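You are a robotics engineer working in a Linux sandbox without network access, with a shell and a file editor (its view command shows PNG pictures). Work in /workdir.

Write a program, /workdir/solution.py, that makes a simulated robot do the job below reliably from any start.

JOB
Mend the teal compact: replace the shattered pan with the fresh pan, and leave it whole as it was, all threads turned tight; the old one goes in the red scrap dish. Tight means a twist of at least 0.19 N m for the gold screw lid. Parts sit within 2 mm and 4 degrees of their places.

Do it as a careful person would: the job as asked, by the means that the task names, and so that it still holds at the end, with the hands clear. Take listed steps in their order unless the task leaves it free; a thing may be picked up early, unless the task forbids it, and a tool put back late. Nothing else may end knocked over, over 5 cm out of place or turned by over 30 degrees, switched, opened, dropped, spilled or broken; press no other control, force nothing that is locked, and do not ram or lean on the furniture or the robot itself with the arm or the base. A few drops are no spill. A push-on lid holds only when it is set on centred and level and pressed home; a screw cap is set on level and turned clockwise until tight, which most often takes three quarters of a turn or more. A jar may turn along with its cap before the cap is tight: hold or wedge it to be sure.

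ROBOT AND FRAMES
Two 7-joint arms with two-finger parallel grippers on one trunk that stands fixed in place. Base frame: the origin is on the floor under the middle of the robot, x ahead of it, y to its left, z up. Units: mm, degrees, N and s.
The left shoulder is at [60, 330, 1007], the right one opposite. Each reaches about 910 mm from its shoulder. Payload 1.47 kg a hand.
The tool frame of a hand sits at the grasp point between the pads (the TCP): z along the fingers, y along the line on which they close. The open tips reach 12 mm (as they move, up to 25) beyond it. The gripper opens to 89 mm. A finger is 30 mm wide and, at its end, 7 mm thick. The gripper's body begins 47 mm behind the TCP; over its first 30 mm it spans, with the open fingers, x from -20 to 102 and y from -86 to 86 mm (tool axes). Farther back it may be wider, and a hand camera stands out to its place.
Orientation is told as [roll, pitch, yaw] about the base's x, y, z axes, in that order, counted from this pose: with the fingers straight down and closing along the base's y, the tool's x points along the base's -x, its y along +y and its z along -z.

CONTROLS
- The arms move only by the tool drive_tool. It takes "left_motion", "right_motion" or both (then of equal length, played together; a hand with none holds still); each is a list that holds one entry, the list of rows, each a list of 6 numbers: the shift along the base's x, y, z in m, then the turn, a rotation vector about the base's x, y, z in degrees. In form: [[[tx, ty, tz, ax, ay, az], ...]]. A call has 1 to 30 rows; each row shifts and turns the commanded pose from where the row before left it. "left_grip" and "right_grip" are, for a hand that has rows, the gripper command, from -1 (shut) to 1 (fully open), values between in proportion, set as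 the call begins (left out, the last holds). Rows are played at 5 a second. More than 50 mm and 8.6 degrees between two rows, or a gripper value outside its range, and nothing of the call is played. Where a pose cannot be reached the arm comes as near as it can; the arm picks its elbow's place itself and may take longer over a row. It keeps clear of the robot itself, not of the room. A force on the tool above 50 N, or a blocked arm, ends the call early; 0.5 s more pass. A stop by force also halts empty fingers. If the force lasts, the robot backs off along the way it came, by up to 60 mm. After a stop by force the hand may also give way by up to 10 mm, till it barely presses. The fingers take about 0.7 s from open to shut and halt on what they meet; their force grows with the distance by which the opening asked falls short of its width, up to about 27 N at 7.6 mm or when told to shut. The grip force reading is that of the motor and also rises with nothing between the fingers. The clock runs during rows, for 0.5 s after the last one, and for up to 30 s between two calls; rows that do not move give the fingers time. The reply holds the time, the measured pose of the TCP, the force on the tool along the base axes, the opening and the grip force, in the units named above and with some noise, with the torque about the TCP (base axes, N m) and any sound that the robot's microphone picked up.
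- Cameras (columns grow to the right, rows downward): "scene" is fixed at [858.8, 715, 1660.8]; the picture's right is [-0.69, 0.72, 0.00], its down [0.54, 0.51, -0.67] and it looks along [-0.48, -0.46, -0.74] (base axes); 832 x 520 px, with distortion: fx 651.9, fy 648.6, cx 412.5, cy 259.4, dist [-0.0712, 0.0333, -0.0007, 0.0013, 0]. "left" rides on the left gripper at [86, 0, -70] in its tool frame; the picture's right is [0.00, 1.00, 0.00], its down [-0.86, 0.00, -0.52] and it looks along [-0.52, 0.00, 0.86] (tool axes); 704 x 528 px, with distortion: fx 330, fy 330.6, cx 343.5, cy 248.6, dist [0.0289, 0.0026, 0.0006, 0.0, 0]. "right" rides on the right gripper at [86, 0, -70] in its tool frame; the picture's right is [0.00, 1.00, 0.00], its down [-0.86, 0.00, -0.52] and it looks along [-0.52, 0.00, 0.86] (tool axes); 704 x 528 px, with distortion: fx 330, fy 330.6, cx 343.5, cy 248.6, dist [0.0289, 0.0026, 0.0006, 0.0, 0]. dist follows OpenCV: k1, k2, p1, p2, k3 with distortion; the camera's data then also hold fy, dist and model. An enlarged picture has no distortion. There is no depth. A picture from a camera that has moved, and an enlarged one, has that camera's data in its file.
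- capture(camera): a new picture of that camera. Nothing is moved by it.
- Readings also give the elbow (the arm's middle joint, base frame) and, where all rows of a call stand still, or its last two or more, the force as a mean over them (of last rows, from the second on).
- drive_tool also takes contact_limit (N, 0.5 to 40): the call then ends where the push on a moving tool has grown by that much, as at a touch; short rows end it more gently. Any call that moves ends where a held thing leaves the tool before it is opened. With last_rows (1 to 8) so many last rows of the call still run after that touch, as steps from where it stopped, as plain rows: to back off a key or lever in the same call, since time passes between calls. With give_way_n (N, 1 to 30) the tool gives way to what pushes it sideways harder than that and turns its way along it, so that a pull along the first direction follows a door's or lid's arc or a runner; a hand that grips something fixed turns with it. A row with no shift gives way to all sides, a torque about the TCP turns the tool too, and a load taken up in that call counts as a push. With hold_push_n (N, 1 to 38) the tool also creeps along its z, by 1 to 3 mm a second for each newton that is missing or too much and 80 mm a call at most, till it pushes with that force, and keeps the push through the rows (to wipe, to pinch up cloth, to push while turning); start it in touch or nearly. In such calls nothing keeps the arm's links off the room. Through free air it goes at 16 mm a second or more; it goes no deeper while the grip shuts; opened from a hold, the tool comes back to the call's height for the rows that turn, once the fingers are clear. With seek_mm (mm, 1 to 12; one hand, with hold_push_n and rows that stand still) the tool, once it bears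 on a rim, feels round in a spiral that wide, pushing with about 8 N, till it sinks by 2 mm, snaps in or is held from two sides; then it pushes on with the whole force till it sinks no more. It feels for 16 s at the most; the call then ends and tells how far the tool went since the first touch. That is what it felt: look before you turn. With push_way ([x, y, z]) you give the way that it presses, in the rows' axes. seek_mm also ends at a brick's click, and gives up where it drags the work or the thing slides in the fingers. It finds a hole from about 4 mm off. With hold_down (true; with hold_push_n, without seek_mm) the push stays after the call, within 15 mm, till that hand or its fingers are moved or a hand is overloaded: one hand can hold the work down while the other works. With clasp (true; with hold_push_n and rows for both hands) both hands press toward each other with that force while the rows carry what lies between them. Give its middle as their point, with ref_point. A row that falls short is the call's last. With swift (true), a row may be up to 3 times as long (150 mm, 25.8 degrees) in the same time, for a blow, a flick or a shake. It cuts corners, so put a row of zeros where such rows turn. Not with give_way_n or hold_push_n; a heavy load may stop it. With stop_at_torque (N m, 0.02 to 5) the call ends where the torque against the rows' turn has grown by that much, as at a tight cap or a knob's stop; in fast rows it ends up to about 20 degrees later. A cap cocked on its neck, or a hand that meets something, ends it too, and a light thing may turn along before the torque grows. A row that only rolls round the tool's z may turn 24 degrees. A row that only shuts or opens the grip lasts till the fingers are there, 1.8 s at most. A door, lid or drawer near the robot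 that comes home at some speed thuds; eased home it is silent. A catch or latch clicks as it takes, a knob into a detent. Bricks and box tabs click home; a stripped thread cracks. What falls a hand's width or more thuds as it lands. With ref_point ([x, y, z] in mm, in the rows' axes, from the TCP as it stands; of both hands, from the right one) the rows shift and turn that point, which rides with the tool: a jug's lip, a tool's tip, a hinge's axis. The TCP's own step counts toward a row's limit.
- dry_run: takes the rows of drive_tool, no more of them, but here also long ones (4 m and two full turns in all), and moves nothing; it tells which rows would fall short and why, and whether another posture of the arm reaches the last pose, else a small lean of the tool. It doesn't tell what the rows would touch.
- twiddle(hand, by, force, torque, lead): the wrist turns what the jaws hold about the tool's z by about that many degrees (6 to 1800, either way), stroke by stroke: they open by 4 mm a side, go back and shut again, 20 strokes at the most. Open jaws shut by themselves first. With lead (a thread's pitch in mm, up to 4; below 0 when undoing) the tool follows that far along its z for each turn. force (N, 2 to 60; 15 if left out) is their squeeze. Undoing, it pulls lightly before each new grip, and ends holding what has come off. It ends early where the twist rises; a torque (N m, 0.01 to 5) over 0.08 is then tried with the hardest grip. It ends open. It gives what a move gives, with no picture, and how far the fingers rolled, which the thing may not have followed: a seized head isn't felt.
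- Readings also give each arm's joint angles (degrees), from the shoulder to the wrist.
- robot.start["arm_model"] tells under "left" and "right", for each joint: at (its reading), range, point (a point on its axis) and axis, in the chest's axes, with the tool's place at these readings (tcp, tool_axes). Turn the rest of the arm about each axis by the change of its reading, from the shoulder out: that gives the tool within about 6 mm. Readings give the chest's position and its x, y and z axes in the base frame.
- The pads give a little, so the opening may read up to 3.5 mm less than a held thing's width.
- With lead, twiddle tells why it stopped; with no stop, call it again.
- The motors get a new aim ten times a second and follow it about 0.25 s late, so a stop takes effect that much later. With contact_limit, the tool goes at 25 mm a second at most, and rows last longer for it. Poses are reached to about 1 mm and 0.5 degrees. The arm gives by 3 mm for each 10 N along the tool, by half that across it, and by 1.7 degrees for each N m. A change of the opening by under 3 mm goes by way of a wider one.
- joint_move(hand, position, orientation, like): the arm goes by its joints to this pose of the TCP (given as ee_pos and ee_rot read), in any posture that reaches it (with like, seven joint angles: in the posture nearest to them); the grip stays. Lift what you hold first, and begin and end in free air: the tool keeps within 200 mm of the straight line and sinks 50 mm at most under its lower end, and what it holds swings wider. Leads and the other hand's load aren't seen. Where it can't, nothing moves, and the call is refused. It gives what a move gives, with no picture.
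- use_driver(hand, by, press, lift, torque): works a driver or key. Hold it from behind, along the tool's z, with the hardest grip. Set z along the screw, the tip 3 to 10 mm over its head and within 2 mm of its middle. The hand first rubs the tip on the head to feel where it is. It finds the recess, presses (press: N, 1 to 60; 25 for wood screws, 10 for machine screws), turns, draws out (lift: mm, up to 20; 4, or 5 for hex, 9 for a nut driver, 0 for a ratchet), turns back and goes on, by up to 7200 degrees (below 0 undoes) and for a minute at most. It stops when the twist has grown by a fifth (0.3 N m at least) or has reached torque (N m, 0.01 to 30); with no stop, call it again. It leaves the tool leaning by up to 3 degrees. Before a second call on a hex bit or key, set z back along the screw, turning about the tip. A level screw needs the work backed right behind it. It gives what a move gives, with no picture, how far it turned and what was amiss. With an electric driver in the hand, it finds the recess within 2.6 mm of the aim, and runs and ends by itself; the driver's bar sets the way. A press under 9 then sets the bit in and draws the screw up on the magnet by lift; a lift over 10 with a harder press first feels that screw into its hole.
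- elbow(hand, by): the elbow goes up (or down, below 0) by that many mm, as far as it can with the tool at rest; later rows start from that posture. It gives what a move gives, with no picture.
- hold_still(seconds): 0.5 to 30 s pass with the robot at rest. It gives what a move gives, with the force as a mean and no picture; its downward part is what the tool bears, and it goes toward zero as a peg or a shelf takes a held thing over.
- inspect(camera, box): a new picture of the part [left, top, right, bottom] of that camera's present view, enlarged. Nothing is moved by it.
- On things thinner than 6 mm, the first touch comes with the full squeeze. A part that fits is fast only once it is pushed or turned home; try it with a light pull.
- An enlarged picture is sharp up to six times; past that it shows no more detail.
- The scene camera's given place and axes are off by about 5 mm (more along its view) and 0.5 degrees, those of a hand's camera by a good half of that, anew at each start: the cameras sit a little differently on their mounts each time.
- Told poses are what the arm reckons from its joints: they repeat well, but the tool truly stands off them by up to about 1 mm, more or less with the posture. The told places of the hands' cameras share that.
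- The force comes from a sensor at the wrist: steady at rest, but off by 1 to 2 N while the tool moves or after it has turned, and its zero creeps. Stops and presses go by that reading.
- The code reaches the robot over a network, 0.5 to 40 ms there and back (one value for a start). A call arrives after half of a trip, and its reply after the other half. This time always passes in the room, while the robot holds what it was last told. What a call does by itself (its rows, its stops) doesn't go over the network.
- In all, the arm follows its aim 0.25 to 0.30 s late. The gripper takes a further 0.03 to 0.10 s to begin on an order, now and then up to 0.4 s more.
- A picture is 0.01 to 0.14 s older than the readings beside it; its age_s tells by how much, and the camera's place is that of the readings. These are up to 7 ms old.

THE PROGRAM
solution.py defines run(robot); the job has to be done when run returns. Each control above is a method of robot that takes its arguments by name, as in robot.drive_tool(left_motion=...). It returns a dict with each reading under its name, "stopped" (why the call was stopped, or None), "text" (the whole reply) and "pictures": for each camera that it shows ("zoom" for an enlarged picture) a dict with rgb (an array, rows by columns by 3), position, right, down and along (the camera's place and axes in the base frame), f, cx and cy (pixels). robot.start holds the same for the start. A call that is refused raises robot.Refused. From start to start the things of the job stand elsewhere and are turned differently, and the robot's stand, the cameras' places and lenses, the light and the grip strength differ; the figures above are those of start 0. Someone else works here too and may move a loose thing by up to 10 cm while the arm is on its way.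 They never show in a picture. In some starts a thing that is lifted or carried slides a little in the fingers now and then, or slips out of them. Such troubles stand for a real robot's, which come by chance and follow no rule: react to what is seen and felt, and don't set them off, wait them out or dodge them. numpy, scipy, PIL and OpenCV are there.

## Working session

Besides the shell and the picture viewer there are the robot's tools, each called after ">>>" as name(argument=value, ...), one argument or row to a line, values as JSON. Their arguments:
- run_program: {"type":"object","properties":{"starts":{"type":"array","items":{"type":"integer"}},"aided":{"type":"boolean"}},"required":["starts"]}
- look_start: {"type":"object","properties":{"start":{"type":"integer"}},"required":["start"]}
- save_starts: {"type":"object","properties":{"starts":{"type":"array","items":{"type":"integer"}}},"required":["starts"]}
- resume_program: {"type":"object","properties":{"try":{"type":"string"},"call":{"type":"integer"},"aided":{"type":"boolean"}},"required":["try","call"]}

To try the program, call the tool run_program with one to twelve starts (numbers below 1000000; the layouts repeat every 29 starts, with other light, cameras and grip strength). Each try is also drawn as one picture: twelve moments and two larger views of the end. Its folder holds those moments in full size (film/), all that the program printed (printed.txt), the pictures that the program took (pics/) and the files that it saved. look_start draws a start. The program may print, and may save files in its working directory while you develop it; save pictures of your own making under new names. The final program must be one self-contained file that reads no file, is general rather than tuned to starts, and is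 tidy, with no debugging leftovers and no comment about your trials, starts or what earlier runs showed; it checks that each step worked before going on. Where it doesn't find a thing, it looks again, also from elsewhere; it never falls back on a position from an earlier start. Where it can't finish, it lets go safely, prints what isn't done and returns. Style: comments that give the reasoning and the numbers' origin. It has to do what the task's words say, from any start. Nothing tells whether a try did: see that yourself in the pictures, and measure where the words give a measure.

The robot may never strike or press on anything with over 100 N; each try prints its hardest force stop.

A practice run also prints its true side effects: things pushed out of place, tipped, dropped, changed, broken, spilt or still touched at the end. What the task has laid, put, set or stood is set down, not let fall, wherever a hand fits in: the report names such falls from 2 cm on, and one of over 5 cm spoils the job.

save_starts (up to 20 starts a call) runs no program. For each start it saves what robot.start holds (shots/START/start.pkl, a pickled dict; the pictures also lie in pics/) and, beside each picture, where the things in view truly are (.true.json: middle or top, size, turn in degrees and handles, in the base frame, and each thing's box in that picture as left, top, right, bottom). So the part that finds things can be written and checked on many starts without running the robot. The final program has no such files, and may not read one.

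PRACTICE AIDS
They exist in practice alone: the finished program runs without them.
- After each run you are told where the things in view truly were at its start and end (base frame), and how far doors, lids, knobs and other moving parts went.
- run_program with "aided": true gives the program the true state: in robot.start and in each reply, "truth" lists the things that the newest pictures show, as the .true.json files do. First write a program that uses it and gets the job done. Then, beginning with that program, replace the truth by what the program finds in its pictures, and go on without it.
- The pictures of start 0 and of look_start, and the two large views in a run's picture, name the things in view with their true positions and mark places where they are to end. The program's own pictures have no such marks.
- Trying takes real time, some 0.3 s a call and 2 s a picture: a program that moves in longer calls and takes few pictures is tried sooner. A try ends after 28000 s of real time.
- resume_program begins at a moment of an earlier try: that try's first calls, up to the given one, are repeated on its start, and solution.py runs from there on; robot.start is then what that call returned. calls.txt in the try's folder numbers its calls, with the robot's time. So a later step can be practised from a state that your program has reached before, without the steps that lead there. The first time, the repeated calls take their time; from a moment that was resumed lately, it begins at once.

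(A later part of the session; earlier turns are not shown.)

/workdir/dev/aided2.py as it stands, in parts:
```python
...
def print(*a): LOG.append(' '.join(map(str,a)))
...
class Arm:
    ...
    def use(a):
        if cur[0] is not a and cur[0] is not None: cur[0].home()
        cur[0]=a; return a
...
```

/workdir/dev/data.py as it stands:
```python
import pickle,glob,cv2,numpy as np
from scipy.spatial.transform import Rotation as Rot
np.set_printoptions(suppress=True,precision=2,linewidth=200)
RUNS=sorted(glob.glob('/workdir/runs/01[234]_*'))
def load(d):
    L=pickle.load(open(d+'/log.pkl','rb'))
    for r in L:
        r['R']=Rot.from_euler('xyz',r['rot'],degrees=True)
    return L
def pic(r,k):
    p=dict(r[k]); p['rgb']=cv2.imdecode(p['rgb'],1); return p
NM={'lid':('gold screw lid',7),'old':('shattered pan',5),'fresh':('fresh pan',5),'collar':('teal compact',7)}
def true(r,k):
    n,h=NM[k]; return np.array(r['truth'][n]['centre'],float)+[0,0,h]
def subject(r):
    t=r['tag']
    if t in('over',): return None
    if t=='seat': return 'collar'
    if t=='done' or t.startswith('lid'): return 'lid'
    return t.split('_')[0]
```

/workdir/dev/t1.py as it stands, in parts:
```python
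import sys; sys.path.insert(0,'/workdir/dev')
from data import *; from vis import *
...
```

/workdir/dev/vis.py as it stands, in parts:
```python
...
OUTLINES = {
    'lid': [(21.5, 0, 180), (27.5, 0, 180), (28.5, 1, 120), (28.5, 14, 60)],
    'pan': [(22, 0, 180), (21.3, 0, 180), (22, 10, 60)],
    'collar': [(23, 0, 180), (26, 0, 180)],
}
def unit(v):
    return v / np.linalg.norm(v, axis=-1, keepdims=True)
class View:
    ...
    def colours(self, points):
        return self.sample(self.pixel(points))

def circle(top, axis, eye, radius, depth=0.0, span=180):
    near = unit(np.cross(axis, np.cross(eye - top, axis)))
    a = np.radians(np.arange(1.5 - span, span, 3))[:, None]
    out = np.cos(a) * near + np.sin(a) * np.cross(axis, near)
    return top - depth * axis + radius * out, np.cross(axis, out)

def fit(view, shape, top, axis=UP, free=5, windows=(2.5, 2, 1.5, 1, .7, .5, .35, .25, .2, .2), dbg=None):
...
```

```bash
cd /workdir && cat > dev/t2.py <<'E'
import sys; sys.path.insert(0,'/workdir/dev')
from data import *; from vis import *
import collections, os
from scipy.optimize import least_squares
res=collections.defaultdict(list); RAD=collections.defaultdict(list)
CAL=pickle.load(open('/tmp/cal.pkl','rb')) if os.path.exists('/tmp/cal.pkl') else {}
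for d in RUNS[:]:
    L=load(d); E=collections.defaultdict(list)
    for r in L:
        k=subject(r)
        if not k: continue
        v=View(pic(r,'zoom')); T=true(r,k); sh='pan' if k in('old','fresh') else k
        if (d,r['side']) in CAL:
            c=CAL[d,r['side']]; t0=T+r['R'].apply(c[:3])+[c[3],c[4],0]
        else:
            best=None
            for dx in(-4,0,4):
                for dy in (-4,0,4):
                    for dz in (-4,4):
                        t,a,q=fit(v,sh,T+[dx,dy,dz],free=3,windows=(2,1.5,1,.7))
                        if best is None or q>best[2]: best=(t,a,q)
            t0=best[0]
        dbg={}
        t,a,q=fit(v,sh,t0,windows=(1.5,1,.7,.5,.35,.25,.2,.2),dbg=dbg)
        if q>.55:
            i=0
            for j,n in enumerate(dbg['n']):
                RAD[k,j].append((dbg['offset'][i:i+n]/dbg['scale'],dbg['weight'][i:i+n])); i+=n
        E[r['side']].append((r['tag'],t-T,a,q,r['truth'][NM[k][0]]['tilt'],r['R']))
    for s,l in E.items():
        f=lambda c:np.r_[np.concatenate([x[1]-x[5].apply(c[:3])-[c[3],c[4],0] for x in l]),0.3*c[3:]]
        c=least_squares(f,np.zeros(5),loss='soft_l1',f_scale=.4).x; CAL[d,s]=c
        print(d[-8:],s,c,len(l))
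        for tag,e,a,q,tt,R in l:
            e=R.inv().apply(e-[c[3],c[4],0])-c[:3]; res[tag].append([*e,np.degrees(np.arccos(a[2]))-tt,q])
            if np.abs(e).max()>1.6 or q<.45: print('   ',tag,e,round(q,2))
pickle.dump(CAL,open('/tmp/cal.pkl','wb'))
for t,x in res.items():
    x=np.array(x); print(f'{t:15}',np.median(x,0),x.std(0),np.abs(x[:,:4]).max(0),x[:,4].min().round(2))
for k,l in RAD.items():
    o=np.array([x[0] for x in l]); w=np.array([x[1] for x in l]); n=o.shape[1]
    print(k,np.array([(o[:,i:i+10]*w[:,i:i+10]).sum()/w[:,i:i+10].sum() for i in range(0,n,10)]),np.array([w[:,i:i+10].mean() for i in range(0,n,10)]).round(1))
E
rm -f /tmp/cal.pkl; python3 dev/t2.py >/dev/null; python3 dev/t2.py
```

```text
2_start0 left [ 1.62 -2.31  1.86  0.32 -1.85] 23
2_start1 right [ 1.96 -0.23 -5.73 -0.31  0.44] 17
2_start1 left [-1.25  0.76  1.39 -0.   -0.  ] 6
3_start2 right [ 3.07 -2.79 -5.36  0.2  -0.08] 23
3_start3 left [ 6.25  0.26 -7.27  0.48 -0.14] 23
3_start5 left [ 3.69 -1.63 -4.19  0.21  1.51] 18
3_start5 right [-1.27  2.4   2.39  0.    0.  ] 5
3_start6 left [-2.1  -3.3  -0.41 -0.7   0.34] 23
3_start7 right [-2.99  3.39  3.73  0.15 -0.09] 17
3_start7 left [-0.97  2.71 -0.96 -0.02  0.  ] 6
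3_start8 right [-0.77  1.27 -4.57  0.49  0.9 ] 23
_start10 left [ 0.04  5.43 -5.26 -1.1  -1.06] 18
_start10 right [-1.83 -4.29  2.29  0.01 -0.  ] 5
_start11 left [ 0.4   1.37 -4.42  0.02  1.02] 18
_start11 right [-2.04 -1.93 -2.72 -0.   -0.02] 5
_start12 left [ 1.13 -0.07  0.23  0.27 -0.93] 23
_start13 right [ 1.32 -1.42 -0.1   0.63  0.09] 17
_start13 left [-0.66  2.59  1.31 -0.    0.  ] 6
_start14 right [-2.6   1.2   2.86  0.05 -0.89] 23
_start15 left [-2.78  2.24 -1.08 -0.6   0.89] 23
_start16 left [-1.68  2.56  1.15  0.72 -0.09] 18
_start16 right [ 1.93  0.24 -1.07  0.04 -0.  ] 5
_start17 left [ 5.36  0.76 -3.44  1.46  0.6 ] 18
_start17 right [-6.75 -1.06  8.05 -0.   -0.  ] 5
_start18 right [ 4.    1.28 -7.9  -0.3   0.42] 23
_start19 left [-2.55  0.08 -1.96 -0.94  0.64] 23
_start20 left [-3.75 -2.65  3.81  0.84 -1.01] 18
_start20 right [ 2.    2.46 -5.51  0.   -0.  ] 5
4_start9 left [ 4.77 -0.42 -2.74 -1.08 -1.16] 23
lid_on          [-0.03 -0.07 -0.22  0.72  0.66] [0.31 0.25 0.3  0.24 0.05] [1.36 0.55 0.87 1.2 ] 0.54
lid_on_grip     [ 0.15  0.1  -0.14  0.42  0.65] [0.2  0.26 0.16 0.17 0.02] [0.64 0.54 0.39 0.71] 0.62
lid_held        [-0.04 -0.01 -0.05  0.42  0.64] [0.27 0.34 0.36 0.3  0.02] [0.61 0.72 0.89 0.97] 0.62
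lid_park        [ 0.13  0.01 -0.08  0.51  0.63] [0.35 0.21 0.32 0.32 0.01] [1.01 0.37 0.64 1.08] 0.6
lid_park_left   [-0.08  0.06 -0.1   0.56  0.61] [0.35 0.4  0.24 0.19 0.01] [0.8  1.12 0.59 0.94] 0.6
old             [-0.12  0.06  0.2   0.43  0.83] [0.23 0.18 0.22 0.22 0.06] [0.65 0.42 0.48 0.87] 0.67
old_grip        [-0.01 -0.09  0.25  0.53  0.77] [0.32 0.2  0.34 0.38 0.04] [0.67 0.36 1.   1.32] 0.66
old_held        [ 0.1  -0.08  0.01  0.59  0.8 ] [0.3  0.22 0.28 0.3  0.03] [0.68 0.44 0.63 1.03] 0.71
old_put         [ 0.31  0.12 -0.22  0.63  0.76] [0.26 0.32 0.31 0.37 0.04] [0.81 0.73 0.78 1.17] 0.66
old_put_left    [-0.02 -0.15  0.21  0.56  0.83] [0.33 0.33 0.4  0.37 0.08] [0.73 0.56 1.09 1.61] 0.64
seat            [ 0.22 -0.15 -0.41  0.48  0.73] [0.47 0.26 0.44 0.36 0.05] [1.18 0.58 1.46 1.54] 0.64
fresh           [-0.11  0.04  0.16  0.48  0.87] [0.22 0.24 0.14 0.17 0.03] [0.42 0.57 0.53 0.78] 0.81
fresh_grip      [-0.15 -0.08  0.26 -0.    0.79] [0.42 0.3  0.29 0.38 0.03] [0.8  0.77 0.72 0.77] 0.72
fresh_held      [-0.31  0.12  0.43 -0.05  0.74] [0.35 0.25 0.33 0.35 0.03] [0.94 0.49 0.95 0.71] 0.66
fresh_put       [0.18 0.22 0.13 0.02 0.79] [0.3  0.42 0.26 0.3  0.02] [0.8  0.69 0.61 0.78] 0.74
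fresh_put_left  [-0.12  0.03  0.26  0.39  0.82] [0.27 0.27 0.38 0.18 0.03] [0.63 0.77 1.14 0.67] 0.76
lid             [ 0.   -0.19 -0.34  0.46  0.65] [0.26 0.31 0.25 0.2  0.03] [0.76 0.55 0.88 0.91] 0.59
lid_grip        [ 0.14 -0.02 -0.22  0.45  0.63] [0.21 0.31 0.25 0.17 0.01] [0.62 0.84 0.69 0.79] 0.61
lid_over        [ 0.01 -0.02  0.07  0.42  0.67] [0.23 0.34 0.32 0.2  0.02] [0.64 0.8  0.69 0.76] 0.6
lid_set         [-0.07  0.04  0.33  0.43  0.67] [0.22 0.27 0.26 0.2  0.02] [0.41 0.67 0.56 0.73] 0.62
done            [-0.08 -0.1  -0.05  0.66  0.67] [0.21 0.26 0.27 0.21 0.02] [0.56 0.56 0.59 0.97] 0.63
('lid', 0) [-0.12 -0.19 -0.15 -0.03 -0.14 -0.19 -0.18 -0.19 -0.03 -0.14 -0.19 -0.12] [0.8 0.6 0.3 0.4 0.2 0.2 0.2 0.2 0.4 0.3 0.5 0.8]
('lid', 1) [ 0.14  0.09  0.01 -0.05  0.    0.08  0.07 -0.   -0.05  0.01  0.08  0.13] [0.7 0.8 0.9 0.9 0.7 0.8 0.8 0.8 0.9 0.9 0.8 0.7]
('lid', 2) [ 0.11  0.01 -0.04 -0.01 -0.   -0.04  0.01  0.11] [0.5 0.7 0.9 0.9 0.9 0.9 0.7 0.5]
('lid', 3) [0.01 0.08 0.08 0.03] [0.7 0.6 0.7 0.7]
('old', 0) [-0.03 -0.07 -0.07 -0.07 -0.09 -0.05 -0.05 -0.08 -0.07 -0.07 -0.08 -0.03] [0.9 0.9 0.6 0.6 0.8 0.9 0.9 0.8 0.6 0.6 0.9 1. ]
('old', 1) [ 0.11  0.06 -0.03 -0.02 -0.01  0.03  0.03 -0.02 -0.02 -0.03  0.06  0.11] [0.8 0.9 0.8 0.8 0.9 0.9 0.9 0.9 0.7 0.8 0.9 0.8]
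('old', 2) [0.08 0.18 0.16 0.07] [0.7 0.5 0.4 0.6]
('collar', 0) [-0.12 -0.12 -0.16 -0.17 -0.13 -0.08 -0.06 -0.09 -0.15 -0.19 -0.18 -0.14] [0.7 0.8 0.7 0.7 0.8 0.8 0.9 0.8 0.6 0.5 0.6 0.6]
('collar', 1) [ 0.11  0.11  0.11  0.13  0.13  0.14 -0.    0.09  0.15  0.1   0.08  0.1 ] [0.8 0.8 0.9 0.8 0.8 0.6 0.6 0.7 0.7 0.8 0.9 0.9]
('fresh', 0) [-0.01 -0.05 -0.05 -0.07 -0.06 -0.06 -0.05 -0.06 -0.06 -0.05 -0.04 -0.01] [1.  0.9 0.5 0.6 0.8 0.9 0.9 0.9 0.7 0.7 0.9 1. ]
('fresh', 1) [ 0.09  0.04 -0.03 -0.06 -0.03  0.02  0.02 -0.02 -0.04 -0.02  0.03  0.09] [0.9 0.9 0.8 0.8 0.9 0.9 0.9 0.9 0.8 0.9 0.9 0.9]
('fresh', 2) [0.1  0.18 0.17 0.11] [0.7 0.4 0.4 0.6]
```

```bash
cd /workdir && cat > dev/t3.py <<'E'
import sys; sys.path.insert(0,'/workdir/dev')
from data import *; from vis import *
import collections
CAL=pickle.load(open('/tmp/cal.pkl','rb'))
# average polar edge picture on the top plane, for near and far arcs
acc=collections.defaultdict(list); POSE={}
for d in RUNS:
    for i,r in enumerate(load(d)):
        k=subject(r)
        if not k: continue
        v=View(pic(r,'zoom')); T=true(r,k); sh='pan' if k in('old','fresh') else k
        c=CAL[d,r['side']]; t0=T+r['R'].apply(c[:3])+[c[3],c[4],0]
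        ray=unit(t0-v.eye)
        t,a,q=max((fit(v,sh,t0+ray*s,windows=(1,.7,.5,.35,.25,.2,.2)) for s in(-4.5,0,4.5)),key=lambda x:x[2])
        POSE[d,i]=(t,a,q)
        if r['tag'] in('lid_on','lid','old','seat','fresh','lid_park','fresh_put_left','fresh_held'):
            rr=np.arange(15,42,.1)
            P=np.stack([circle(t,a,v.eye,x)[0] for x in rr]); I=np.sqrt(v.colours(P)); g=np.nan_to_num(np.linalg.norm(np.gradient(I,axis=0),axis=2))
            acc[r['tag']].append(g/(g+.15))
pickle.dump(POSE,open('/tmp/pose.pkl','wb'))
ims=[]
for t,l in acc.items():
    m=np.mean(l,0); im=cv2.cvtColor(np.clip(m*300,0,255).astype(np.uint8),cv2.COLOR_GRAY2BGR); im=cv2.resize(im,(240,810),interpolation=cv2.INTER_NEAREST)
    for x in range(15,42): cv2.putText(im,str(x),(0,int((x-15)*30)+5),0,.35,(0,255,255)); cv2.line(im,(16,(x-15)*30+1),(24,(x-15)*30+1),(0,255,255)); cv2.line(im,(117,(x-15)*30+1),(123,(x-15)*30+1),(0,255,255))
    cv2.putText(im,t,(60,20),0,.6,(0,255,0)); ims.append(im)
cv2.imwrite('/tmp/a.png',np.hstack(ims))
E
python3 dev/t3.py
```

```text
(no output)
```

View /tmp/a.png

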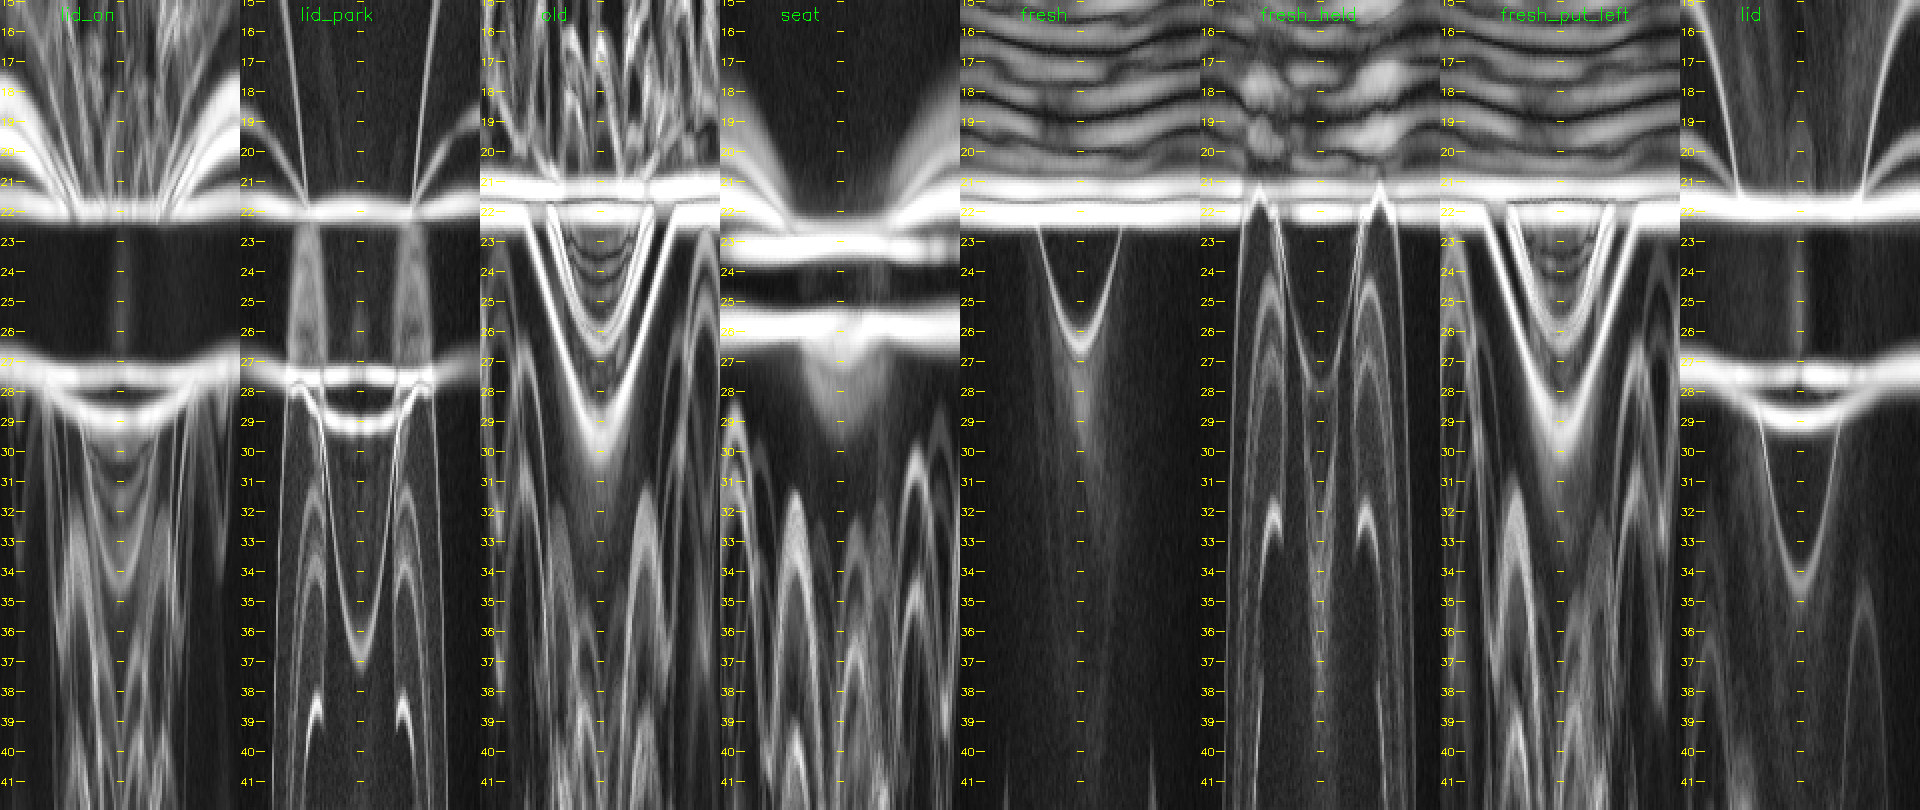

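```bash
cd /workdir && sed -i "s/'lid': \[(21.5, 0, 180)/'lid': [(22, 0, 180)/; s/(23, 0, 180), (26, 0, 180)/(23.2, 0, 180), (26, 0, 180)/" dev/vis.py && python3 dev/t3.py && cat > dev/t4.py <<'E'
import sys; sys.path.insert(0,'/workdir/dev')
from data import *; from vis import *
import collections
import matplotlib; matplotlib.use('Agg'); import matplotlib.pyplot as plt
POSE=pickle.load(open('/tmp/pose.pkl','rb'))
C=collections.defaultdict(list); CR=collections.defaultdict(list)
def hsv(c): return cv2.cvtColor(np.nan_to_num(c).reshape(1,-1,3).astype(np.float32),cv2.COLOR_RGB2HSV)[0]
for d in RUNS:
    for i,r in enumerate(load(d)):
        k=subject(r)
        if not k: continue
        t,a,q=POSE[d,i]; v=View(pic(r,'zoom')); w=View(pic(r,'wide'))
        ring=lambda v,rs,dep=0:v.colours(np.stack([circle(t,a,v.eye,x,dep)[0] for x in rs]))
        if k=='lid': C['gold'].append(hsv(ring(v,[23.5,25,26])))
        if k=='collar': C['collar'].append(hsv(ring(v,[24.5]))); C['teal'].append(hsv(ring(v,[5,10,15,30],3)))
        if k in('old','fresh'):
            C[k].append(hsv(ring(v,[5,10,15,18])))
            for nm,vv in(('z',v),('w',w)):
                I=ring(vv,np.arange(6,19,1.)).sum(2); g=np.abs(I-np.roll(I,2,1))/I.mean(); CR[k+nm].append([np.nanmean(g),np.nanpercentile(g,75),np.nanmedian(g)])
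        c=true(r,'collar'); g=np.mgrid[-1:1:6j,-1:1:6j].transpose(1,2,0)
        def patch(p,h): 
            x=w.colours(np.dstack([g*h+p[:2],np.full((6,6),p[2])])); return hsv(x[~np.isnan(x).any(2)]) if not np.isnan(x).all() else None
        if r['tag']=='over':
            for nm,p,h in(('board',c+[-85,0,-14],[25,90]),('table',c+[-180,0,-22],[25,90]),('red',c+[-12,-125,-10],[35,35])):
                x=patch(p,np.array(h))
                if x is not None: C[nm].append(x)
    L=load(d); r=L[0]; w=View(pic(r,'wide')); c=true(r,'collar'); 
    for nm,p,h in(('board',c+[-85,0,-14],[25,90]),('table',c+[-170,0,-22],[20,90]),('red',c+[-12,-125,-10],[35,35])):
        x=patch(p,np.array(h))
        if x is not None: C[nm].append(x)
fig,ax=plt.subplots(1,2,figsize=(18,8))
for k,l in C.items():
    x=np.vstack(l); x=x[np.random.permutation(len(x))[:3000]]; h=(x[:,0]+30)%360-30
    ax[0].plot(h,x[:,1],'.',ms=2,label=k); ax[1].plot(x[:,2],x[:,1],'.',ms=2)
    m=np.array([np.median(np.c_[(y[:,0]+30)%360-30,y[:,1:]],0) for y in l]); print(k,'medians min',m.min(0),'max',m.max(0))
ax[0].legend(markerscale=6); ax[0].grid(); ax[1].grid(); plt.tight_layout(); plt.savefig('/tmp/a.png',dpi=90)
for k,l in CR.items(): print(k,np.min(l,0).round(3).tolist(),np.max(l,0).round(3).tolist())
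E
python3 dev/t4.py
```

```text
Traceback (most recent call last):
  File "/workdir/dev/t4.py", line 4, in <module>
    import matplotlib; matplotlib.use('Agg'); import matplotlib.pyplot as plt
    ^^^^^^^^^^^^^^^^^
ModuleNotFoundError: No module named 'matplotlib'
```

View /tmp/a.png

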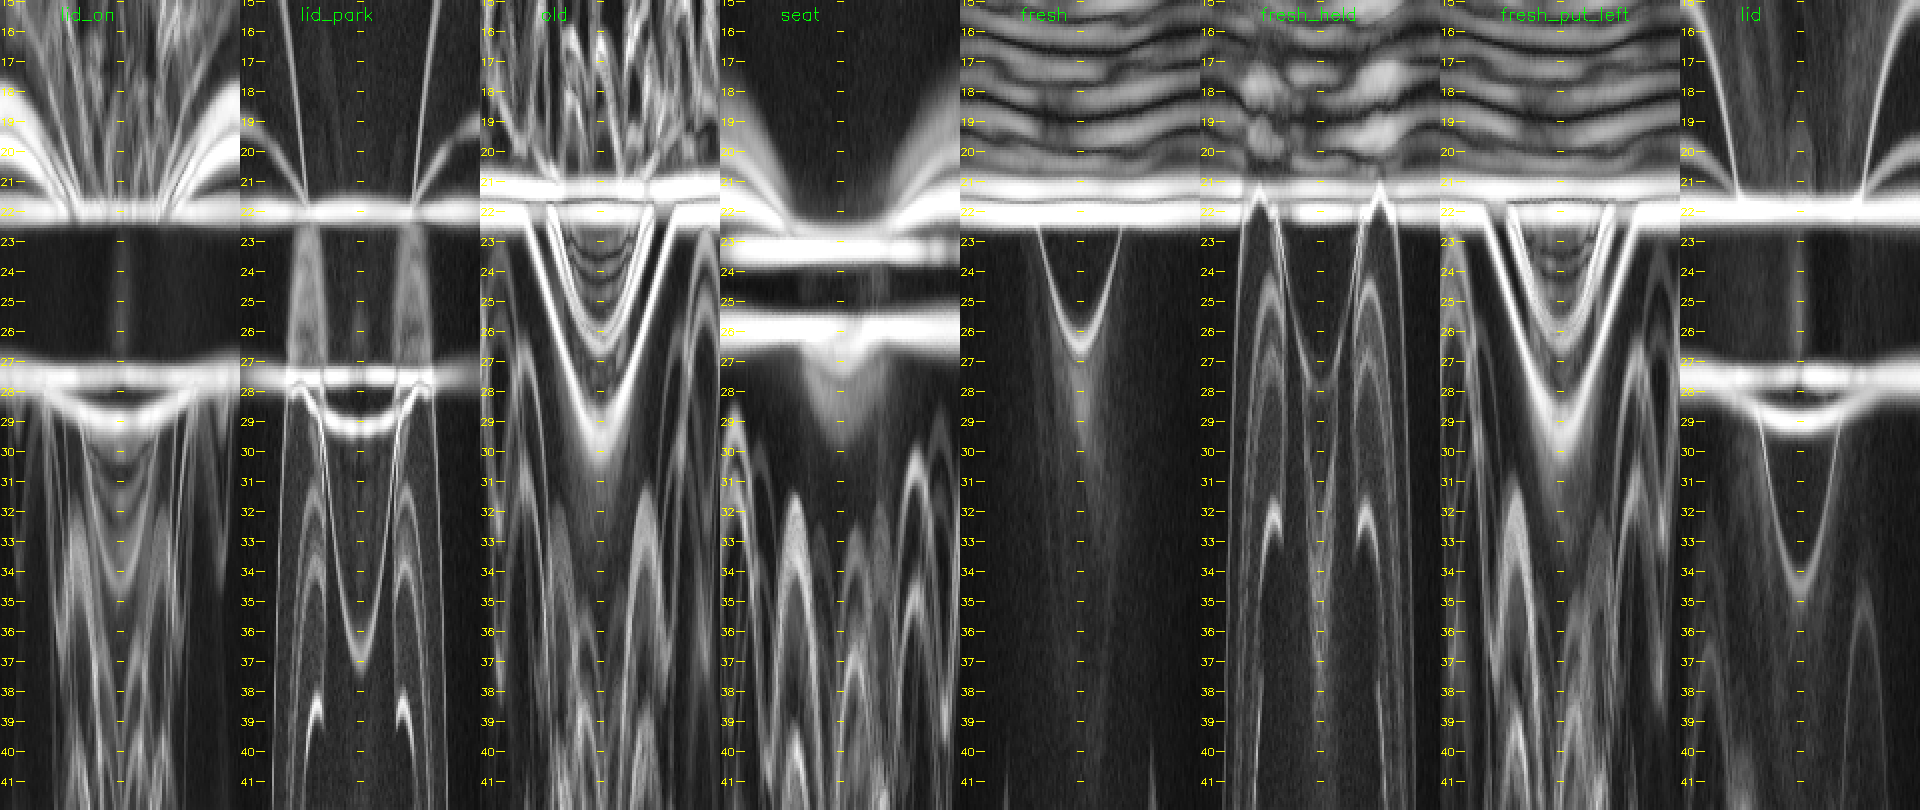

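```bash
cd /workdir && python3 - <<'E'
s=open('dev/t4.py').read()
s=s.replace("import matplotlib; matplotlib.use('Agg'); import matplotlib.pyplot as plt\n","")
i=s.index("fig,ax=")
s=s[:i]+'''im=np.full((620,1500,3),255,np.uint8); cols=[(0,180,220),(0,0,0),(200,0,200),(255,0,0),(0,0,255),(0,160,0),(120,120,120),(200,200,0)]
for h in range(-30,330,10):
    cv2.line(im,((h+30)*4,0),((h+30)*4,600),(230,230,230)); cv2.putText(im,str(h),((h+30)*4,615),0,.35,(0,0,0))
for y in range(10): cv2.line(im,(0,600-60*y),(1440,600-60*y),(230,230,230)); cv2.putText(im,str(y/10),(1450,600-60*y),0,.4,(0,0,0))
for j,(k,l) in enumerate(C.items()):
    x=np.vstack(l); x=x[np.random.permutation(len(x))[:3000]]; h=(x[:,0]+30)%360-30
    for a,b in zip(h,x[:,1]): cv2.circle(im,(int((a+30)*4),int(600-600*b)),1,cols[j])
    cv2.putText(im,k,(1200,30+25*j),0,.7,cols[j],2)
    m=np.array([np.median(np.c_[(y[:,0]+30)%360-30,y[:,1:]],0) for y in l]); print(k,'medians min',m.min(0),'max',m.max(0))
cv2.imwrite('/tmp/a.png',im)
for k,l in CR.items(): print(k,np.min(l,0).round(3).tolist(),np.max(l,0).round(3).tolist())
'''
open('dev/t4.py','w').write(s)
E
python3 dev/t4.py
```

```text
gold medians min [ 32.15   0.07 101.49] max [ 68.07   0.56 254.73]
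old medians min [ 24.69   0.35 103.61] max [ 31.57   0.53 204.81]
collar medians min [ 34.02   0.33 165.57] max [ 43.05   0.52 251.85]
teal medians min [168.8    0.2   72.82] max [190.72   0.48 109.91]
fresh medians min [ 24.6    0.36 113.32] max [ 31.96   0.54 194.84]
board medians min [ 10.81   0.02 103.34] max [252.78   0.18 150.94]
table medians min [ 16.81   0.19 113.58] max [ 27.11   0.39 164.56]
red medians min [ -2.55   0.47 137.65] max [  5.32   0.64 198.16]
oldz [0.1379999965429306, 0.20499999821186066, 0.04699999839067459] [0.18299999833106995, 0.32600000500679016, 0.06599999964237213]
oldw [0.11699999868869781, 0.17800000309944153, 0.06700000166893005] [0.17000000178813934, 0.27799999713897705, 0.09799999743700027]
freshz [0.00800000037997961, 0.012000000104308128, 0.007000000216066837] [0.02800000086426735, 0.03799999877810478, 0.02199999988079071]
freshw [0.007000000216066837, 0.008999999612569809, 0.004999999888241291] [0.027000000700354576, 0.03700000047683716, 0.019999999552965164]
```

View /tmp/a.png

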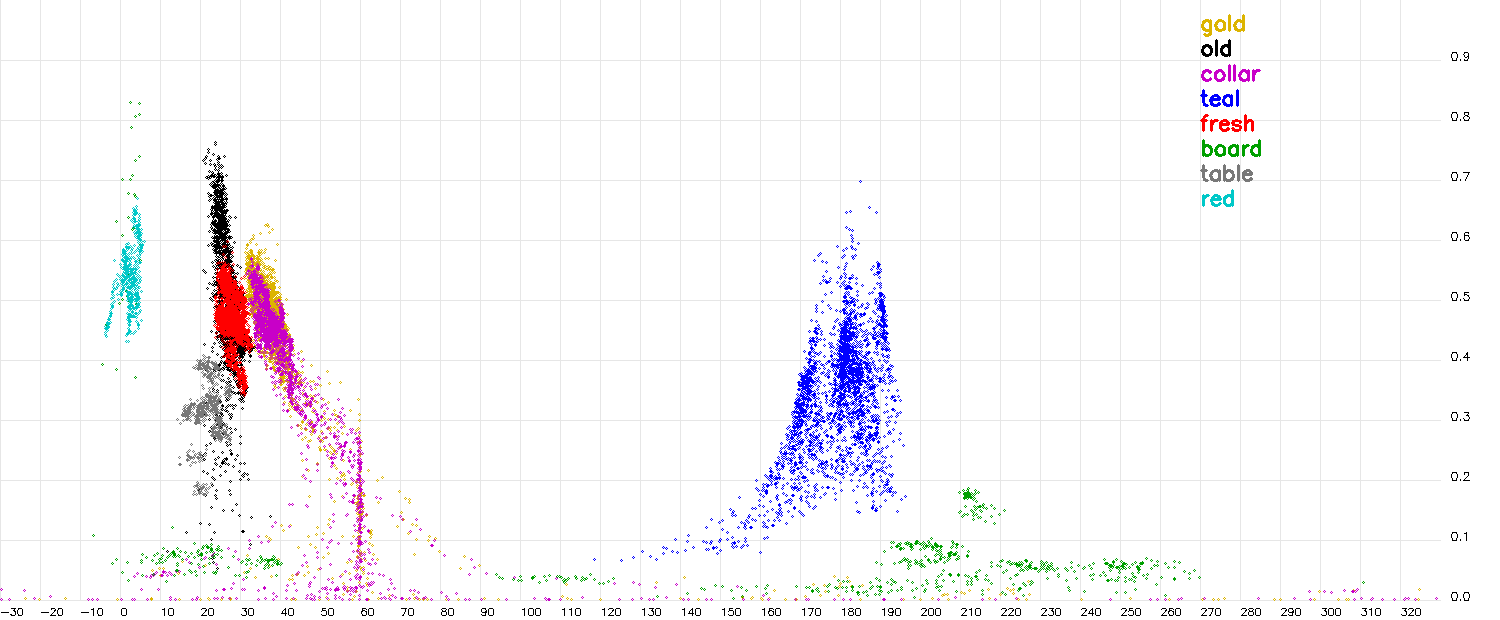

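```bash
cd /workdir && cat >> dev/vis.py <<'E'

from scipy.signal import fftconvolve
SHAPE = {'lid': 'lid', 'old': 'pan', 'fresh': 'pan', 'collar': 'collar'}
def hsv(rgb):
    h, s, v = np.moveaxis(cv2.cvtColor(rgb, cv2.COLOR_RGB2HSV), -1, 0)
    return (h + 30) % 360 - 30, s, v
def red(rgb):
    h, s, v = hsv(rgb); return (h > -15) & (h < 11) & (s > 0.38) & (v > 45)
def warm(rgb):
    h, s, v = hsv(rgb); return (h > 15) & (h < 70) & (s > 0.2) | (v > 225)
def teal(rgb):
    h, s, v = hsv(rgb); return (h > 145) & (h < 202) & (s > 0.14)
def flat(view, centre, half, res=1):
    s = np.arange(-half, half + 1, res)
    grid = np.dstack(np.meshgrid(centre[0] + s, centre[1] + s, indexing='ij') + (np.full((len(s), len(s)), centre[2]),))
    return grid, view.colours(grid)
def features(view, top, axis):
    def band(radii, depth=0):
        return view.colours(np.stack([circle(top, axis, view.eye, r, depth)[0] for r in radii]))
    inside = band(range(6, 19)); light = inside.sum(2)
    cracks = np.mean(np.abs(light - np.roll(light, 2, 1))) / light.mean()
    ring = band([23.5, 24.5, 25.5])
    return dict(tan=warm(inside).mean(), cracks=cracks, ring=warm(ring).mean(), teal=teal(inside).mean(), far=warm(ring[:, np.r_[:30, -30:0]]).mean(), around=teal(band([30], 3)).mean())
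def looks_like(view, part, top, axis):
    f = features(view, top, axis)
    if part == 'lid': return f['ring'] > .8 and f['teal'] < .5
    if part == 'collar': return f['ring'] > .7 and f['teal'] > .5
    return f['tan'] > .7 and (f['cracks'] > .065) == (part == 'old')
def round_places(view, shape, centre, half, heights):
    y, x = np.meshgrid(np.arange(-31, 32), np.arange(-31, 32))
    ring = sum(np.exp(-0.5 * (np.hypot(x, y) - r) ** 2) for r, depth, _ in OUTLINES[shape] if depth == 0)
    template = ring / ring.sum() * np.exp(-2j * np.arctan2(y, x))
    peaks = []
    for z in heights:
        grid, rgb = flat(view, [*centre[:2], z], half + 30)
        gx, gy = np.gradient(np.sqrt(rgb), axis=(0, 1))
        edges = np.nan_to_num(((gx + 1j * gy) ** 2).sum(2))
        score = fftconvolve(edges / (np.abs(edges) + 0.3**2), template, 'same').real.astype(np.float32)
        best = (score == cv2.dilate(score, np.ones((15, 15)))) & (score > 0.2)
        best[:30] = best[-30:] = best[:, :30] = best[:, -30:] = False
        peaks += zip(score[best], grid[best])
    return sorted(peaks, key=lambda p: -p[0])
def detect(view, part, centre, half, heights):
    found = []
    for score, p in round_places(view, SHAPE[part], centre, half, heights)[:12]:
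        t, a, q = fit(view, SHAPE[part], p, free=3, windows=(1.5, 1, .7, .5))
        if looks_like(view, part, t, a): found.append((q, score, t))
    return max(found, key=lambda f: f[0]) if found else None
E
cat > dev/t5.py <<'E'
import sys; sys.path.insert(0,'/workdir/dev')
from data import *; from vis import *
import collections
CAL=pickle.load(open('/tmp/cal.pkl','rb'))
S=collections.defaultdict(list); FP=[]
for d in RUNS[::2]:
    for i,r in enumerate(load(d)):
        c=CAL[d,r['side']]; v=View(pic(r,'wide'),-(r['R'].apply(c[:3])+[c[3],c[4],0]))
        for k in NM:
            T=true(r,k); own=subject(r)==k
            held=own and T[2]>800
            f=detect(v,k,r['pos'],130,np.arange(770,797,5) if not held else np.arange(790,830,5))
            if f is None: S[k,r['tag']].append((np.nan,)*3); continue
            e=np.linalg.norm(f[2]-T)
            if e>8: FP.append((d[-7:],r['tag'],k,round(f[0],2),round(f[1],2),(f[2]-T).round(0).tolist(),[n for n in NM if np.linalg.norm((true(r,n)-f[2])[:2])<15])); S[k,r['tag']].append((np.nan,)*3)
            else: S[k,r['tag']].append((f[0],f[1],e))
for k in NM:
    for (kk,t),x in S.items():
        x=np.array(x); ok=~np.isnan(x[:,0])
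        if kk==k and ok.any(): print(k,t,ok.sum(),'/',len(x),'q',x[ok,0].min().round(2),'s',x[ok,1].min().round(2),'e',x[ok,2].max().round(1))
pickle.dump(FP,open('/tmp/fp.pkl','wb'))
G=collections.defaultdict(list)
for f in FP: G[f[2],f[1],tuple(f[6])].append(f[3:5])
for k,x in G.items(): print('FP',k,len(x),np.max(x,0))
E
time python3 dev/t5.py
```

```text
lid over 10 / 10 q 0.61 s 0.61 e 4.1
lid lid_on 20 / 20 q 0.65 s 0.63 e 1.5
lid lid_on_grip 10 / 10 q 0.77 s 0.58 e 0.7
lid lid_held 20 / 20 q 0.8 s 0.49 e 0.9
lid lid_park 10 / 10 q 0.83 s 0.57 e 1.1
lid lid_park_left 10 / 10 q 0.74 s 0.6 e 1.3
lid old 4 / 10 q 0.51 s 0.55 e 2.2
lid old_put_left 1 / 10 q 0.77 s 0.63 e 0.6
lid seat 7 / 10 q 0.54 s 0.64 e 2.6
lid fresh 7 / 10 q 0.67 s 0.69 e 2.8
lid fresh_grip 1 / 10 q 0.82 s 0.73 e 2.2
lid fresh_held 3 / 10 q 0.79 s 0.62 e 2.5
lid fresh_put 1 / 10 q 0.67 s 0.73 e 2.1
lid fresh_put_left 3 / 10 q 0.47 s 0.56 e 4.5
lid lid 10 / 10 q 0.73 s 0.6 e 1.5
lid lid_grip 10 / 10 q 0.85 s 0.62 e 1.0
lid lid_over 10 / 10 q 0.79 s 0.43 e 0.7
lid lid_set 9 / 10 q 0.76 s 0.61 e 0.7
lid done 10 / 10 q 0.72 s 0.68 e 1.5
old over 8 / 10 q 0.69 s 0.66 e 2.0
old lid_on 20 / 20 q 0.58 s 0.6 e 4.9
old lid_on_grip 10 / 10 q 0.63 s 0.56 e 3.3
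old lid_held 1 / 20 q 0.53 s 0.47 e 0.6
old lid_park 8 / 10 q 0.58 s 0.5 e 4.9
old lid_park_left 9 / 10 q 0.58 s 0.53 e 7.0
old old 10 / 10 q 0.69 s 0.67 e 4.0
old old_grip 10 / 10 q 0.69 s 0.61 e 2.8
old old_held 10 / 10 q 0.78 s 0.64 e 2.0
old old_put 10 / 10 q 0.73 s 0.65 e 2.0
old old_put_left 10 / 10 q 0.73 s 0.71 e 7.0
old seat 3 / 10 q 0.74 s 0.71 e 5.5
old fresh_put_left 8 / 10 q 0.55 s 0.54 e 7.8
old lid_over 1 / 10 q 0.61 s 0.52 e 1.7
old done 4 / 10 q 0.76 s 0.69 e 6.9
fresh lid_on 10 / 20 q 0.75 s 0.66 e 4.4
fresh lid_on_grip 4 / 10 q 0.6 s 0.56 e 1.7
fresh lid_held 8 / 20 q 0.6 s 0.55 e 4.2
fresh old 10 / 10 q 0.63 s 0.58 e 4.4
fresh old_grip 2 / 10 q 0.72 s 0.76 e 3.8
fresh old_held 9 / 10 q 0.55 s 0.47 e 3.8
fresh seat 8 / 10 q 0.59 s 0.65 e 5.0
fresh fresh 10 / 10 q 0.74 s 0.8 e 2.9
fresh fresh_grip 10 / 10 q 0.76 s 0.66 e 2.4
fresh fresh_held 10 / 10 q 0.69 s 0.69 e 2.1
fresh fresh_put 10 / 10 q 0.78 s 0.64 e 2.0
fresh fresh_put_left 10 / 10 q 0.69 s 0.78 e 3.0
fresh lid 5 / 10 q 0.67 s 0.81 e 4.1
fresh lid_grip 6 / 10 q 0.55 s 0.5 e 6.8
fresh lid_over 2 / 10 q 0.51 s 0.39 e 3.1
fresh lid_set 9 / 10 q 0.64 s 0.63 e 7.6
fresh done 9 / 10 q 0.66 s 0.65 e 5.5
collar old_put 2 / 10 q 0.68 s 0.88 e 3.2
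collar old_put_left 2 / 10 q 0.63 s 0.89 e 2.9
collar seat 10 / 10 q 0.75 s 0.88 e 2.2
collar fresh 9 / 10 q 0.48 s 0.67 e 8.0
collar fresh_held 3 / 10 q 0.48 s 0.68 e 5.3
FP ('fresh', 'over', ('fresh',)) 7 [0.74 0.92]
FP ('fresh', 'lid_on_grip', ()) 5 [0.55 0.49]
FP ('old', 'lid_held', ('lid', 'old', 'collar')) 8 [0.58 0.49]
FP ('lid', 'old_grip', ()) 4 [0.51 0.52]
FP ('lid', 'old_held', ()) 10 [0.66 0.51]
FP ('lid', 'old_put', ()) 10 [0.64 0.56]
FP ('old', 'lid', ()) 1 [0.56 0.58]
FP ('old', 'lid_over', ('old',)) 6 [0.77 0.76]
FP ('fresh', 'lid_over', ('lid', 'fresh', 'collar')) 8 [0.56 0.55]
FP ('old', 'lid_set', ('old',)) 6 [0.77 0.77]
FP ('fresh', 'over', ('lid', 'old', 'collar')) 1 [0.7  0.76]
FP ('lid', 'old', ('old', 'collar')) 5 [0.5  0.68]
FP ('lid', 'fresh_held', ()) 7 [0.59 0.61]
FP ('lid', 'fresh_put', ()) 9 [0.65 0.62]
FP ('old', 'fresh_put', ('old',)) 6 [0.73 0.61]
FP ('lid', 'fresh_put_left', ('fresh', 'collar')) 7 [0.51 0.73]
FP ('old', 'fresh_put_left', ('old',)) 2 [0.61 0.63]
FP ('old', 'lid', ('old',)) 4 [0.77 0.82]
FP ('fresh', 'lid', ()) 1 [0.19 0.38]
FP ('old', 'lid_held', ('old',)) 4 [0.79 0.74]
FP ('old', 'done', ('old',)) 1 [0.76 0.77]
FP ('fresh', 'lid_on', ('lid', 'old', 'collar')) 2 [0.64 0.68]
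FP ('lid', 'old_grip', ('old', 'collar')) 6 [0.56 0.49]
FP ('fresh', 'old_put', ()) 3 [0.41 0.56]
FP ('fresh', 'lid_held', ()) 2 [0.45 0.52]
FP ('old', 'lid_park', ('old', 'collar')) 2 [0.56 0.49]
FP ('fresh', 'lid_park', ('old', 'collar')) 4 [0.55 0.61]
FP ('old', 'lid_park_left', ('old', 'collar')) 1 [0.45 0.41]
FP ('fresh', 'lid_park_left', ('old', 'collar')) 4 [0.56 0.62]
FP ('old', 'lid_over', ('lid', 'fresh', 'collar')) 2 [0.42 0.43]
FP ('lid', 'fresh_grip', ('lid',)) 1 [0.38 0.46]
FP ('fresh', 'seat', ('fresh',)) 1 [0.67 0.65]
FP ('collar', 'fresh_held', ('collar',)) 1 [0.52 0.74]
FP ('lid', 'lid_set', ()) 1 [0.48 0.54]
FP ('fresh', 'lid_set', ('lid', 'fresh', 'collar')) 1 [0.64 0.63]
FP ('fresh', 'old_grip', ('lid',)) 1 [0.41 0.42]
real	4m49.526s
user	4m45.085s
sys	0m16.334s
```

```bash
cd /workdir && python3 - <<'E'
import pickle,numpy as np
for n in (0,1,2,3,4,5):
    S=pickle.load(open(f'shots/{n}/start.pkl','rb')); print(S['chest position'],S['chest axes'])
m=S['arm_model']['left']
print(m.keys() if isinstance(m,dict) else type(m)); print(m)
E
grep -h -o "\['[A-Za-z][^]]*\]$" runs/014_start{9,13}/log.txt | sed 's/[0-9.]\+/N/g' | sort | uniq -c | sort -rn | head -20; sed -n '40,62p' runs/014_start13/log.txt | cut -c1-200
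```

```text
[-0.1, -0.0, 1007.0] [[1.0, -0.0002, 0.0], [0.0002, 1.0, 0.0], [0.0, 0.0, 1.0]]
[-0.1, 0.0, 1007.0] [[1.0, -0.0002, 0.0], [0.0002, 1.0, 0.0], [0.0, 0.0, 1.0]]
[-0.0, -0.1, 1006.9] [[1.0, -0.0002, 0.0], [0.0002, 1.0, 0.0], [0.0, 0.0, 1.0]]
[-0.0, 0.0, 1007.1] [[1.0, 0.0, 0.0], [0.0, 1.0, 0.0], [0.0, 0.0, 1.0]]
[-0.0, 0.1, 1006.9] [[1.0, -0.0002, 0.0], [0.0002, 1.0, 0.0], [0.0, 0.0, 1.0]]
[0.0, -0.0, 1007.0] [[1.0, -0.0002, 0.0], [0.0002, 1.0, 0.0], [0.0, 0.0, 1.0]]
dict_keys(['at', 'range', 'point', 'axis', 'slides', 'tcp', 'tool_axes'])
{'at': [39.56, -14.35, -14.11, 121.36, -3.65, 72.68, -153.06], 'range': [[-175.0, 175.0], [-116.0, 118.0], [-175.0, 175.0], [-3.0, 181.0], [-175.0, 175.0], [-95.0, 178.0], [-175.0, 175.0]], 'point': [[60.0, 330.0, 0.0], [60.0, 330.0, 0.0], [4.0, 376.2, 283.9], [50.2, 354.7, 296.5], [364.4, 200.4, 267.9], [364.4, 200.4, 267.9], [432.0, 166.1, 170.8]], 'axis': [[0.0, 0.0, -1.0], [0.6369, 0.771, 0.0], [0.1911, -0.1578, -0.9688], [0.4355, 0.8981, -0.0604], [-0.8506, 0.4326, 0.299], [0.4534, 0.8913, 0.0003], [0.001, -0.0009, 1.0]], 'slides': [False, False, False, False, False, False, False], 'tcp': [431.8, 166.2, 21.0], 'tool_axes': [[-1.0, 0.0004, 0.0011], [0.0004, 1.0, 0.0009], [-0.001, 0.0009, -1.0]]}
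      4 ['stopped in row N (left hand): the force on the tool changed by as much as was asked; the commanded pose now li']
      2 ['stopped in row N (right hand): the force on the tool changed by as much as was asked; the commanded pose now l']
      1 ['stopped in row N (right hand): the torque grew by the amount asked; the commanded pose is now the measured on']
      1 ['stopped in row N (right hand): the force on the tool changed by as much as was asked; the commanded pose now ']
      1 ['stopped in row N (left hand): the torque grew by the amount asked; the commanded pose is now the measured one']
      1 ['stopped in row N (left hand): the force on the tool changed by as much as was asked; the commanded pose now l']
63 drive l 68.5 [676.4, 65.5, 839.6] [0.0, 4.0, 152.5] F [0.4, -3.8, -0.1] T 0.01 gap 58.0 j [ 14  45  14  75 -11  57   1] [] []
66 drive l 70.6 [676.8, 65.5, 803.6] [0.0, 3.9, 152.5] F [0.4, 0.2, 0.1] T 0.0 gap 58.0 j [ 14  48  13  76 -12  53   2] [] []
67 drive l 72.1 [676.7, 65.6, 803.8] [0.0, 3.9, 152.5] F [0.0, -0.1, -0.1] T 0.0 gap 43.7 j [ 14  48  13  76 -12  53   2] [] []
70 drive l 73.3 [676.2, 65.9, 824.2] [0.0, 3.9, 152.5] F [-0.3, 0.3, -0.5] T 0.0 gap 43.7 j [ 14  46  13  76 -11  56   2] ['fresh [678.0, 65.0, 801.0] y-90.0 t0'] []
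73 drive l 75.6 [676.4, -49.9, 825.5] [0.0, 3.9, 152.5] F [-0.1, 0.1, -0.5] T 0.0 gap 43.7 j [ 26  62  12  47 -12  68   9] ['fresh [678.0, -51.0, 802.0] y-90.0 t0'] []
76 drive l 77.4 [676.1, -50.2, 812.9] [0.0, 3.9, 152.5] F [-0.3, 0.1, 0.0] T -0.01 gap 43.7 j [ 26  62  12  48 -12  67   9] ['fresh [677.0, -51.0, 789.0] y-90.0 t0'] []
77 drive l 79.4 [676.2, -50.0, 807.6] [0.0, 3.9, 152.5] F [-0.1, -0.2, 0.2] T 0.0 gap 43.7 j [ 26  63  12  48 -12  66   9] ['fresh [678.0, -50.0, 784.0] y-90.0 t0'] ['stopped in row 8 (left hand): the
78 drive l 80.4 [676.2, -50.0, 807.5] [0.0, 3.9, 152.5] F [0.0, 0.1, -0.1] T 0.01 gap 58.4 j [ 26  63  12  48 -12  66   9] [] []
79 drive l 81.3 [675.9, -49.9, 843.1] [0.0, 4.0, 152.5] F [0.3, -0.1, -0.2] T 0.0 gap 58.4 j [ 27  61  12  46 -12  70   8] [] []
82 drive l 82.5 [676.0, -50.1, 882.3] [0.0, 3.9, 152.5] F [0.3, 0.3, -0.2] T -0.01 gap 58.4 j [ 27  61  12  40 -11  76   8] [] []
83 drive l 86.1 [459.9, 329.2, 1035.8] [0.0, 0.2, 180.0] F [0.2, 0.5, 0.0] T 0.0 gap 58.4 j [  0 -16   0 122   0  74   0] [] []
84 drive r 89.2 [638.3, -51.2, 881.0] [-0.2, 0.1, -155.9] F [-0.4, 0.0, -0.2] T -0.01 gap 57.5 j [ 16  39  14  77 -10  65   7] [] []
85 drive r 93.4 [593.1, -52.0, 880.1] [0.2, -0.2, -45.9] F [-0.3, 0.6, -0.2] T -0.01 gap 70.3 j [  0  34  35  90 -22  62 -93] [] []
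86 drive r 94.5 [593.0, -51.0, 828.5] [0.2, -0.2, -45.9] F [-0.7, 0.2, -0.2] T -0.02 gap 70.3 j [  1  38  33  93 -24  56 -92] [] []
89 drive r 96.5 [593.3, -51.3, 793.0] [0.2, -0.2, -45.9] F [0.1, -0.4, 0.1] T 0.0 gap 70.3 j [  2  42  31  94 -26  52 -91] [] []
90 drive r 98.0 [593.3, -51.3, 793.0] [0.2, -0.2, -45.9] F [-0.1, -0.3, 0.0] T 0.0 gap 56.5 j [  2  42  31  94 -26  52 -91] ['screw [592.0, -51.0, 775.0] y-121.0 t0'] []
93 drive r 99.6 [593.3, -51.8, 825.4] [0.2, -0.2, -45.9] F [-0.3, -0.6, -0.5] T 0.0 gap 56.5 j [  2  39  33  93 -24  55 -92] ['screw [592.0, -51.0, 807.0] y-121.0 t0'] []
94 capture ['screw [592.0, -51.0, 808.0] y-121.0 t0']
95 inspect ['screw [593.0, -51.0, 808.0] y-121.0 t0']
96 drive r 101.0 [677.8, -50.5, 824.6] [0.0, 0.1, -45.8] F [-0.1, -0.3, -0.4] T -0.01 gap 56.5 j [  8  54  29  64 -25  67 -98] ['screw [677.0, -50.0, 807.0] y-120.0 t0'] []
99 drive r 101.9 [679.3, -49.9, 816.0] [0.1, 0.1, -45.9] F [0.4, -0.2, -0.2] T 0.0 gap 56.5 j [  8  55  29  64 -26  66 -98] ['screw [678.0, -49.0, 798.0] y-120.0 t0'] []
100 drive r 104.5 [679.1, -50.6, 806.6] [0.0, 0.1, -45.9] F [0.0, 0.1, -0.1] T 0.0 gap 56.5 j [  8  56  29  65 -26  65 -98] ['screw [678.0, -50.0, 788.0] y-120.0 t0', 'shatt [666.0, -174.0, 777.0] y-8
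103 drive r 105.3 [679.1, -50.5, 806.6] [0.1, 0.0, -45.9] F [-1.2, -0.3, 1.8] T -0.01 gap 56.5 j [  8  56  29  65 -26  65 -98] [] []
```

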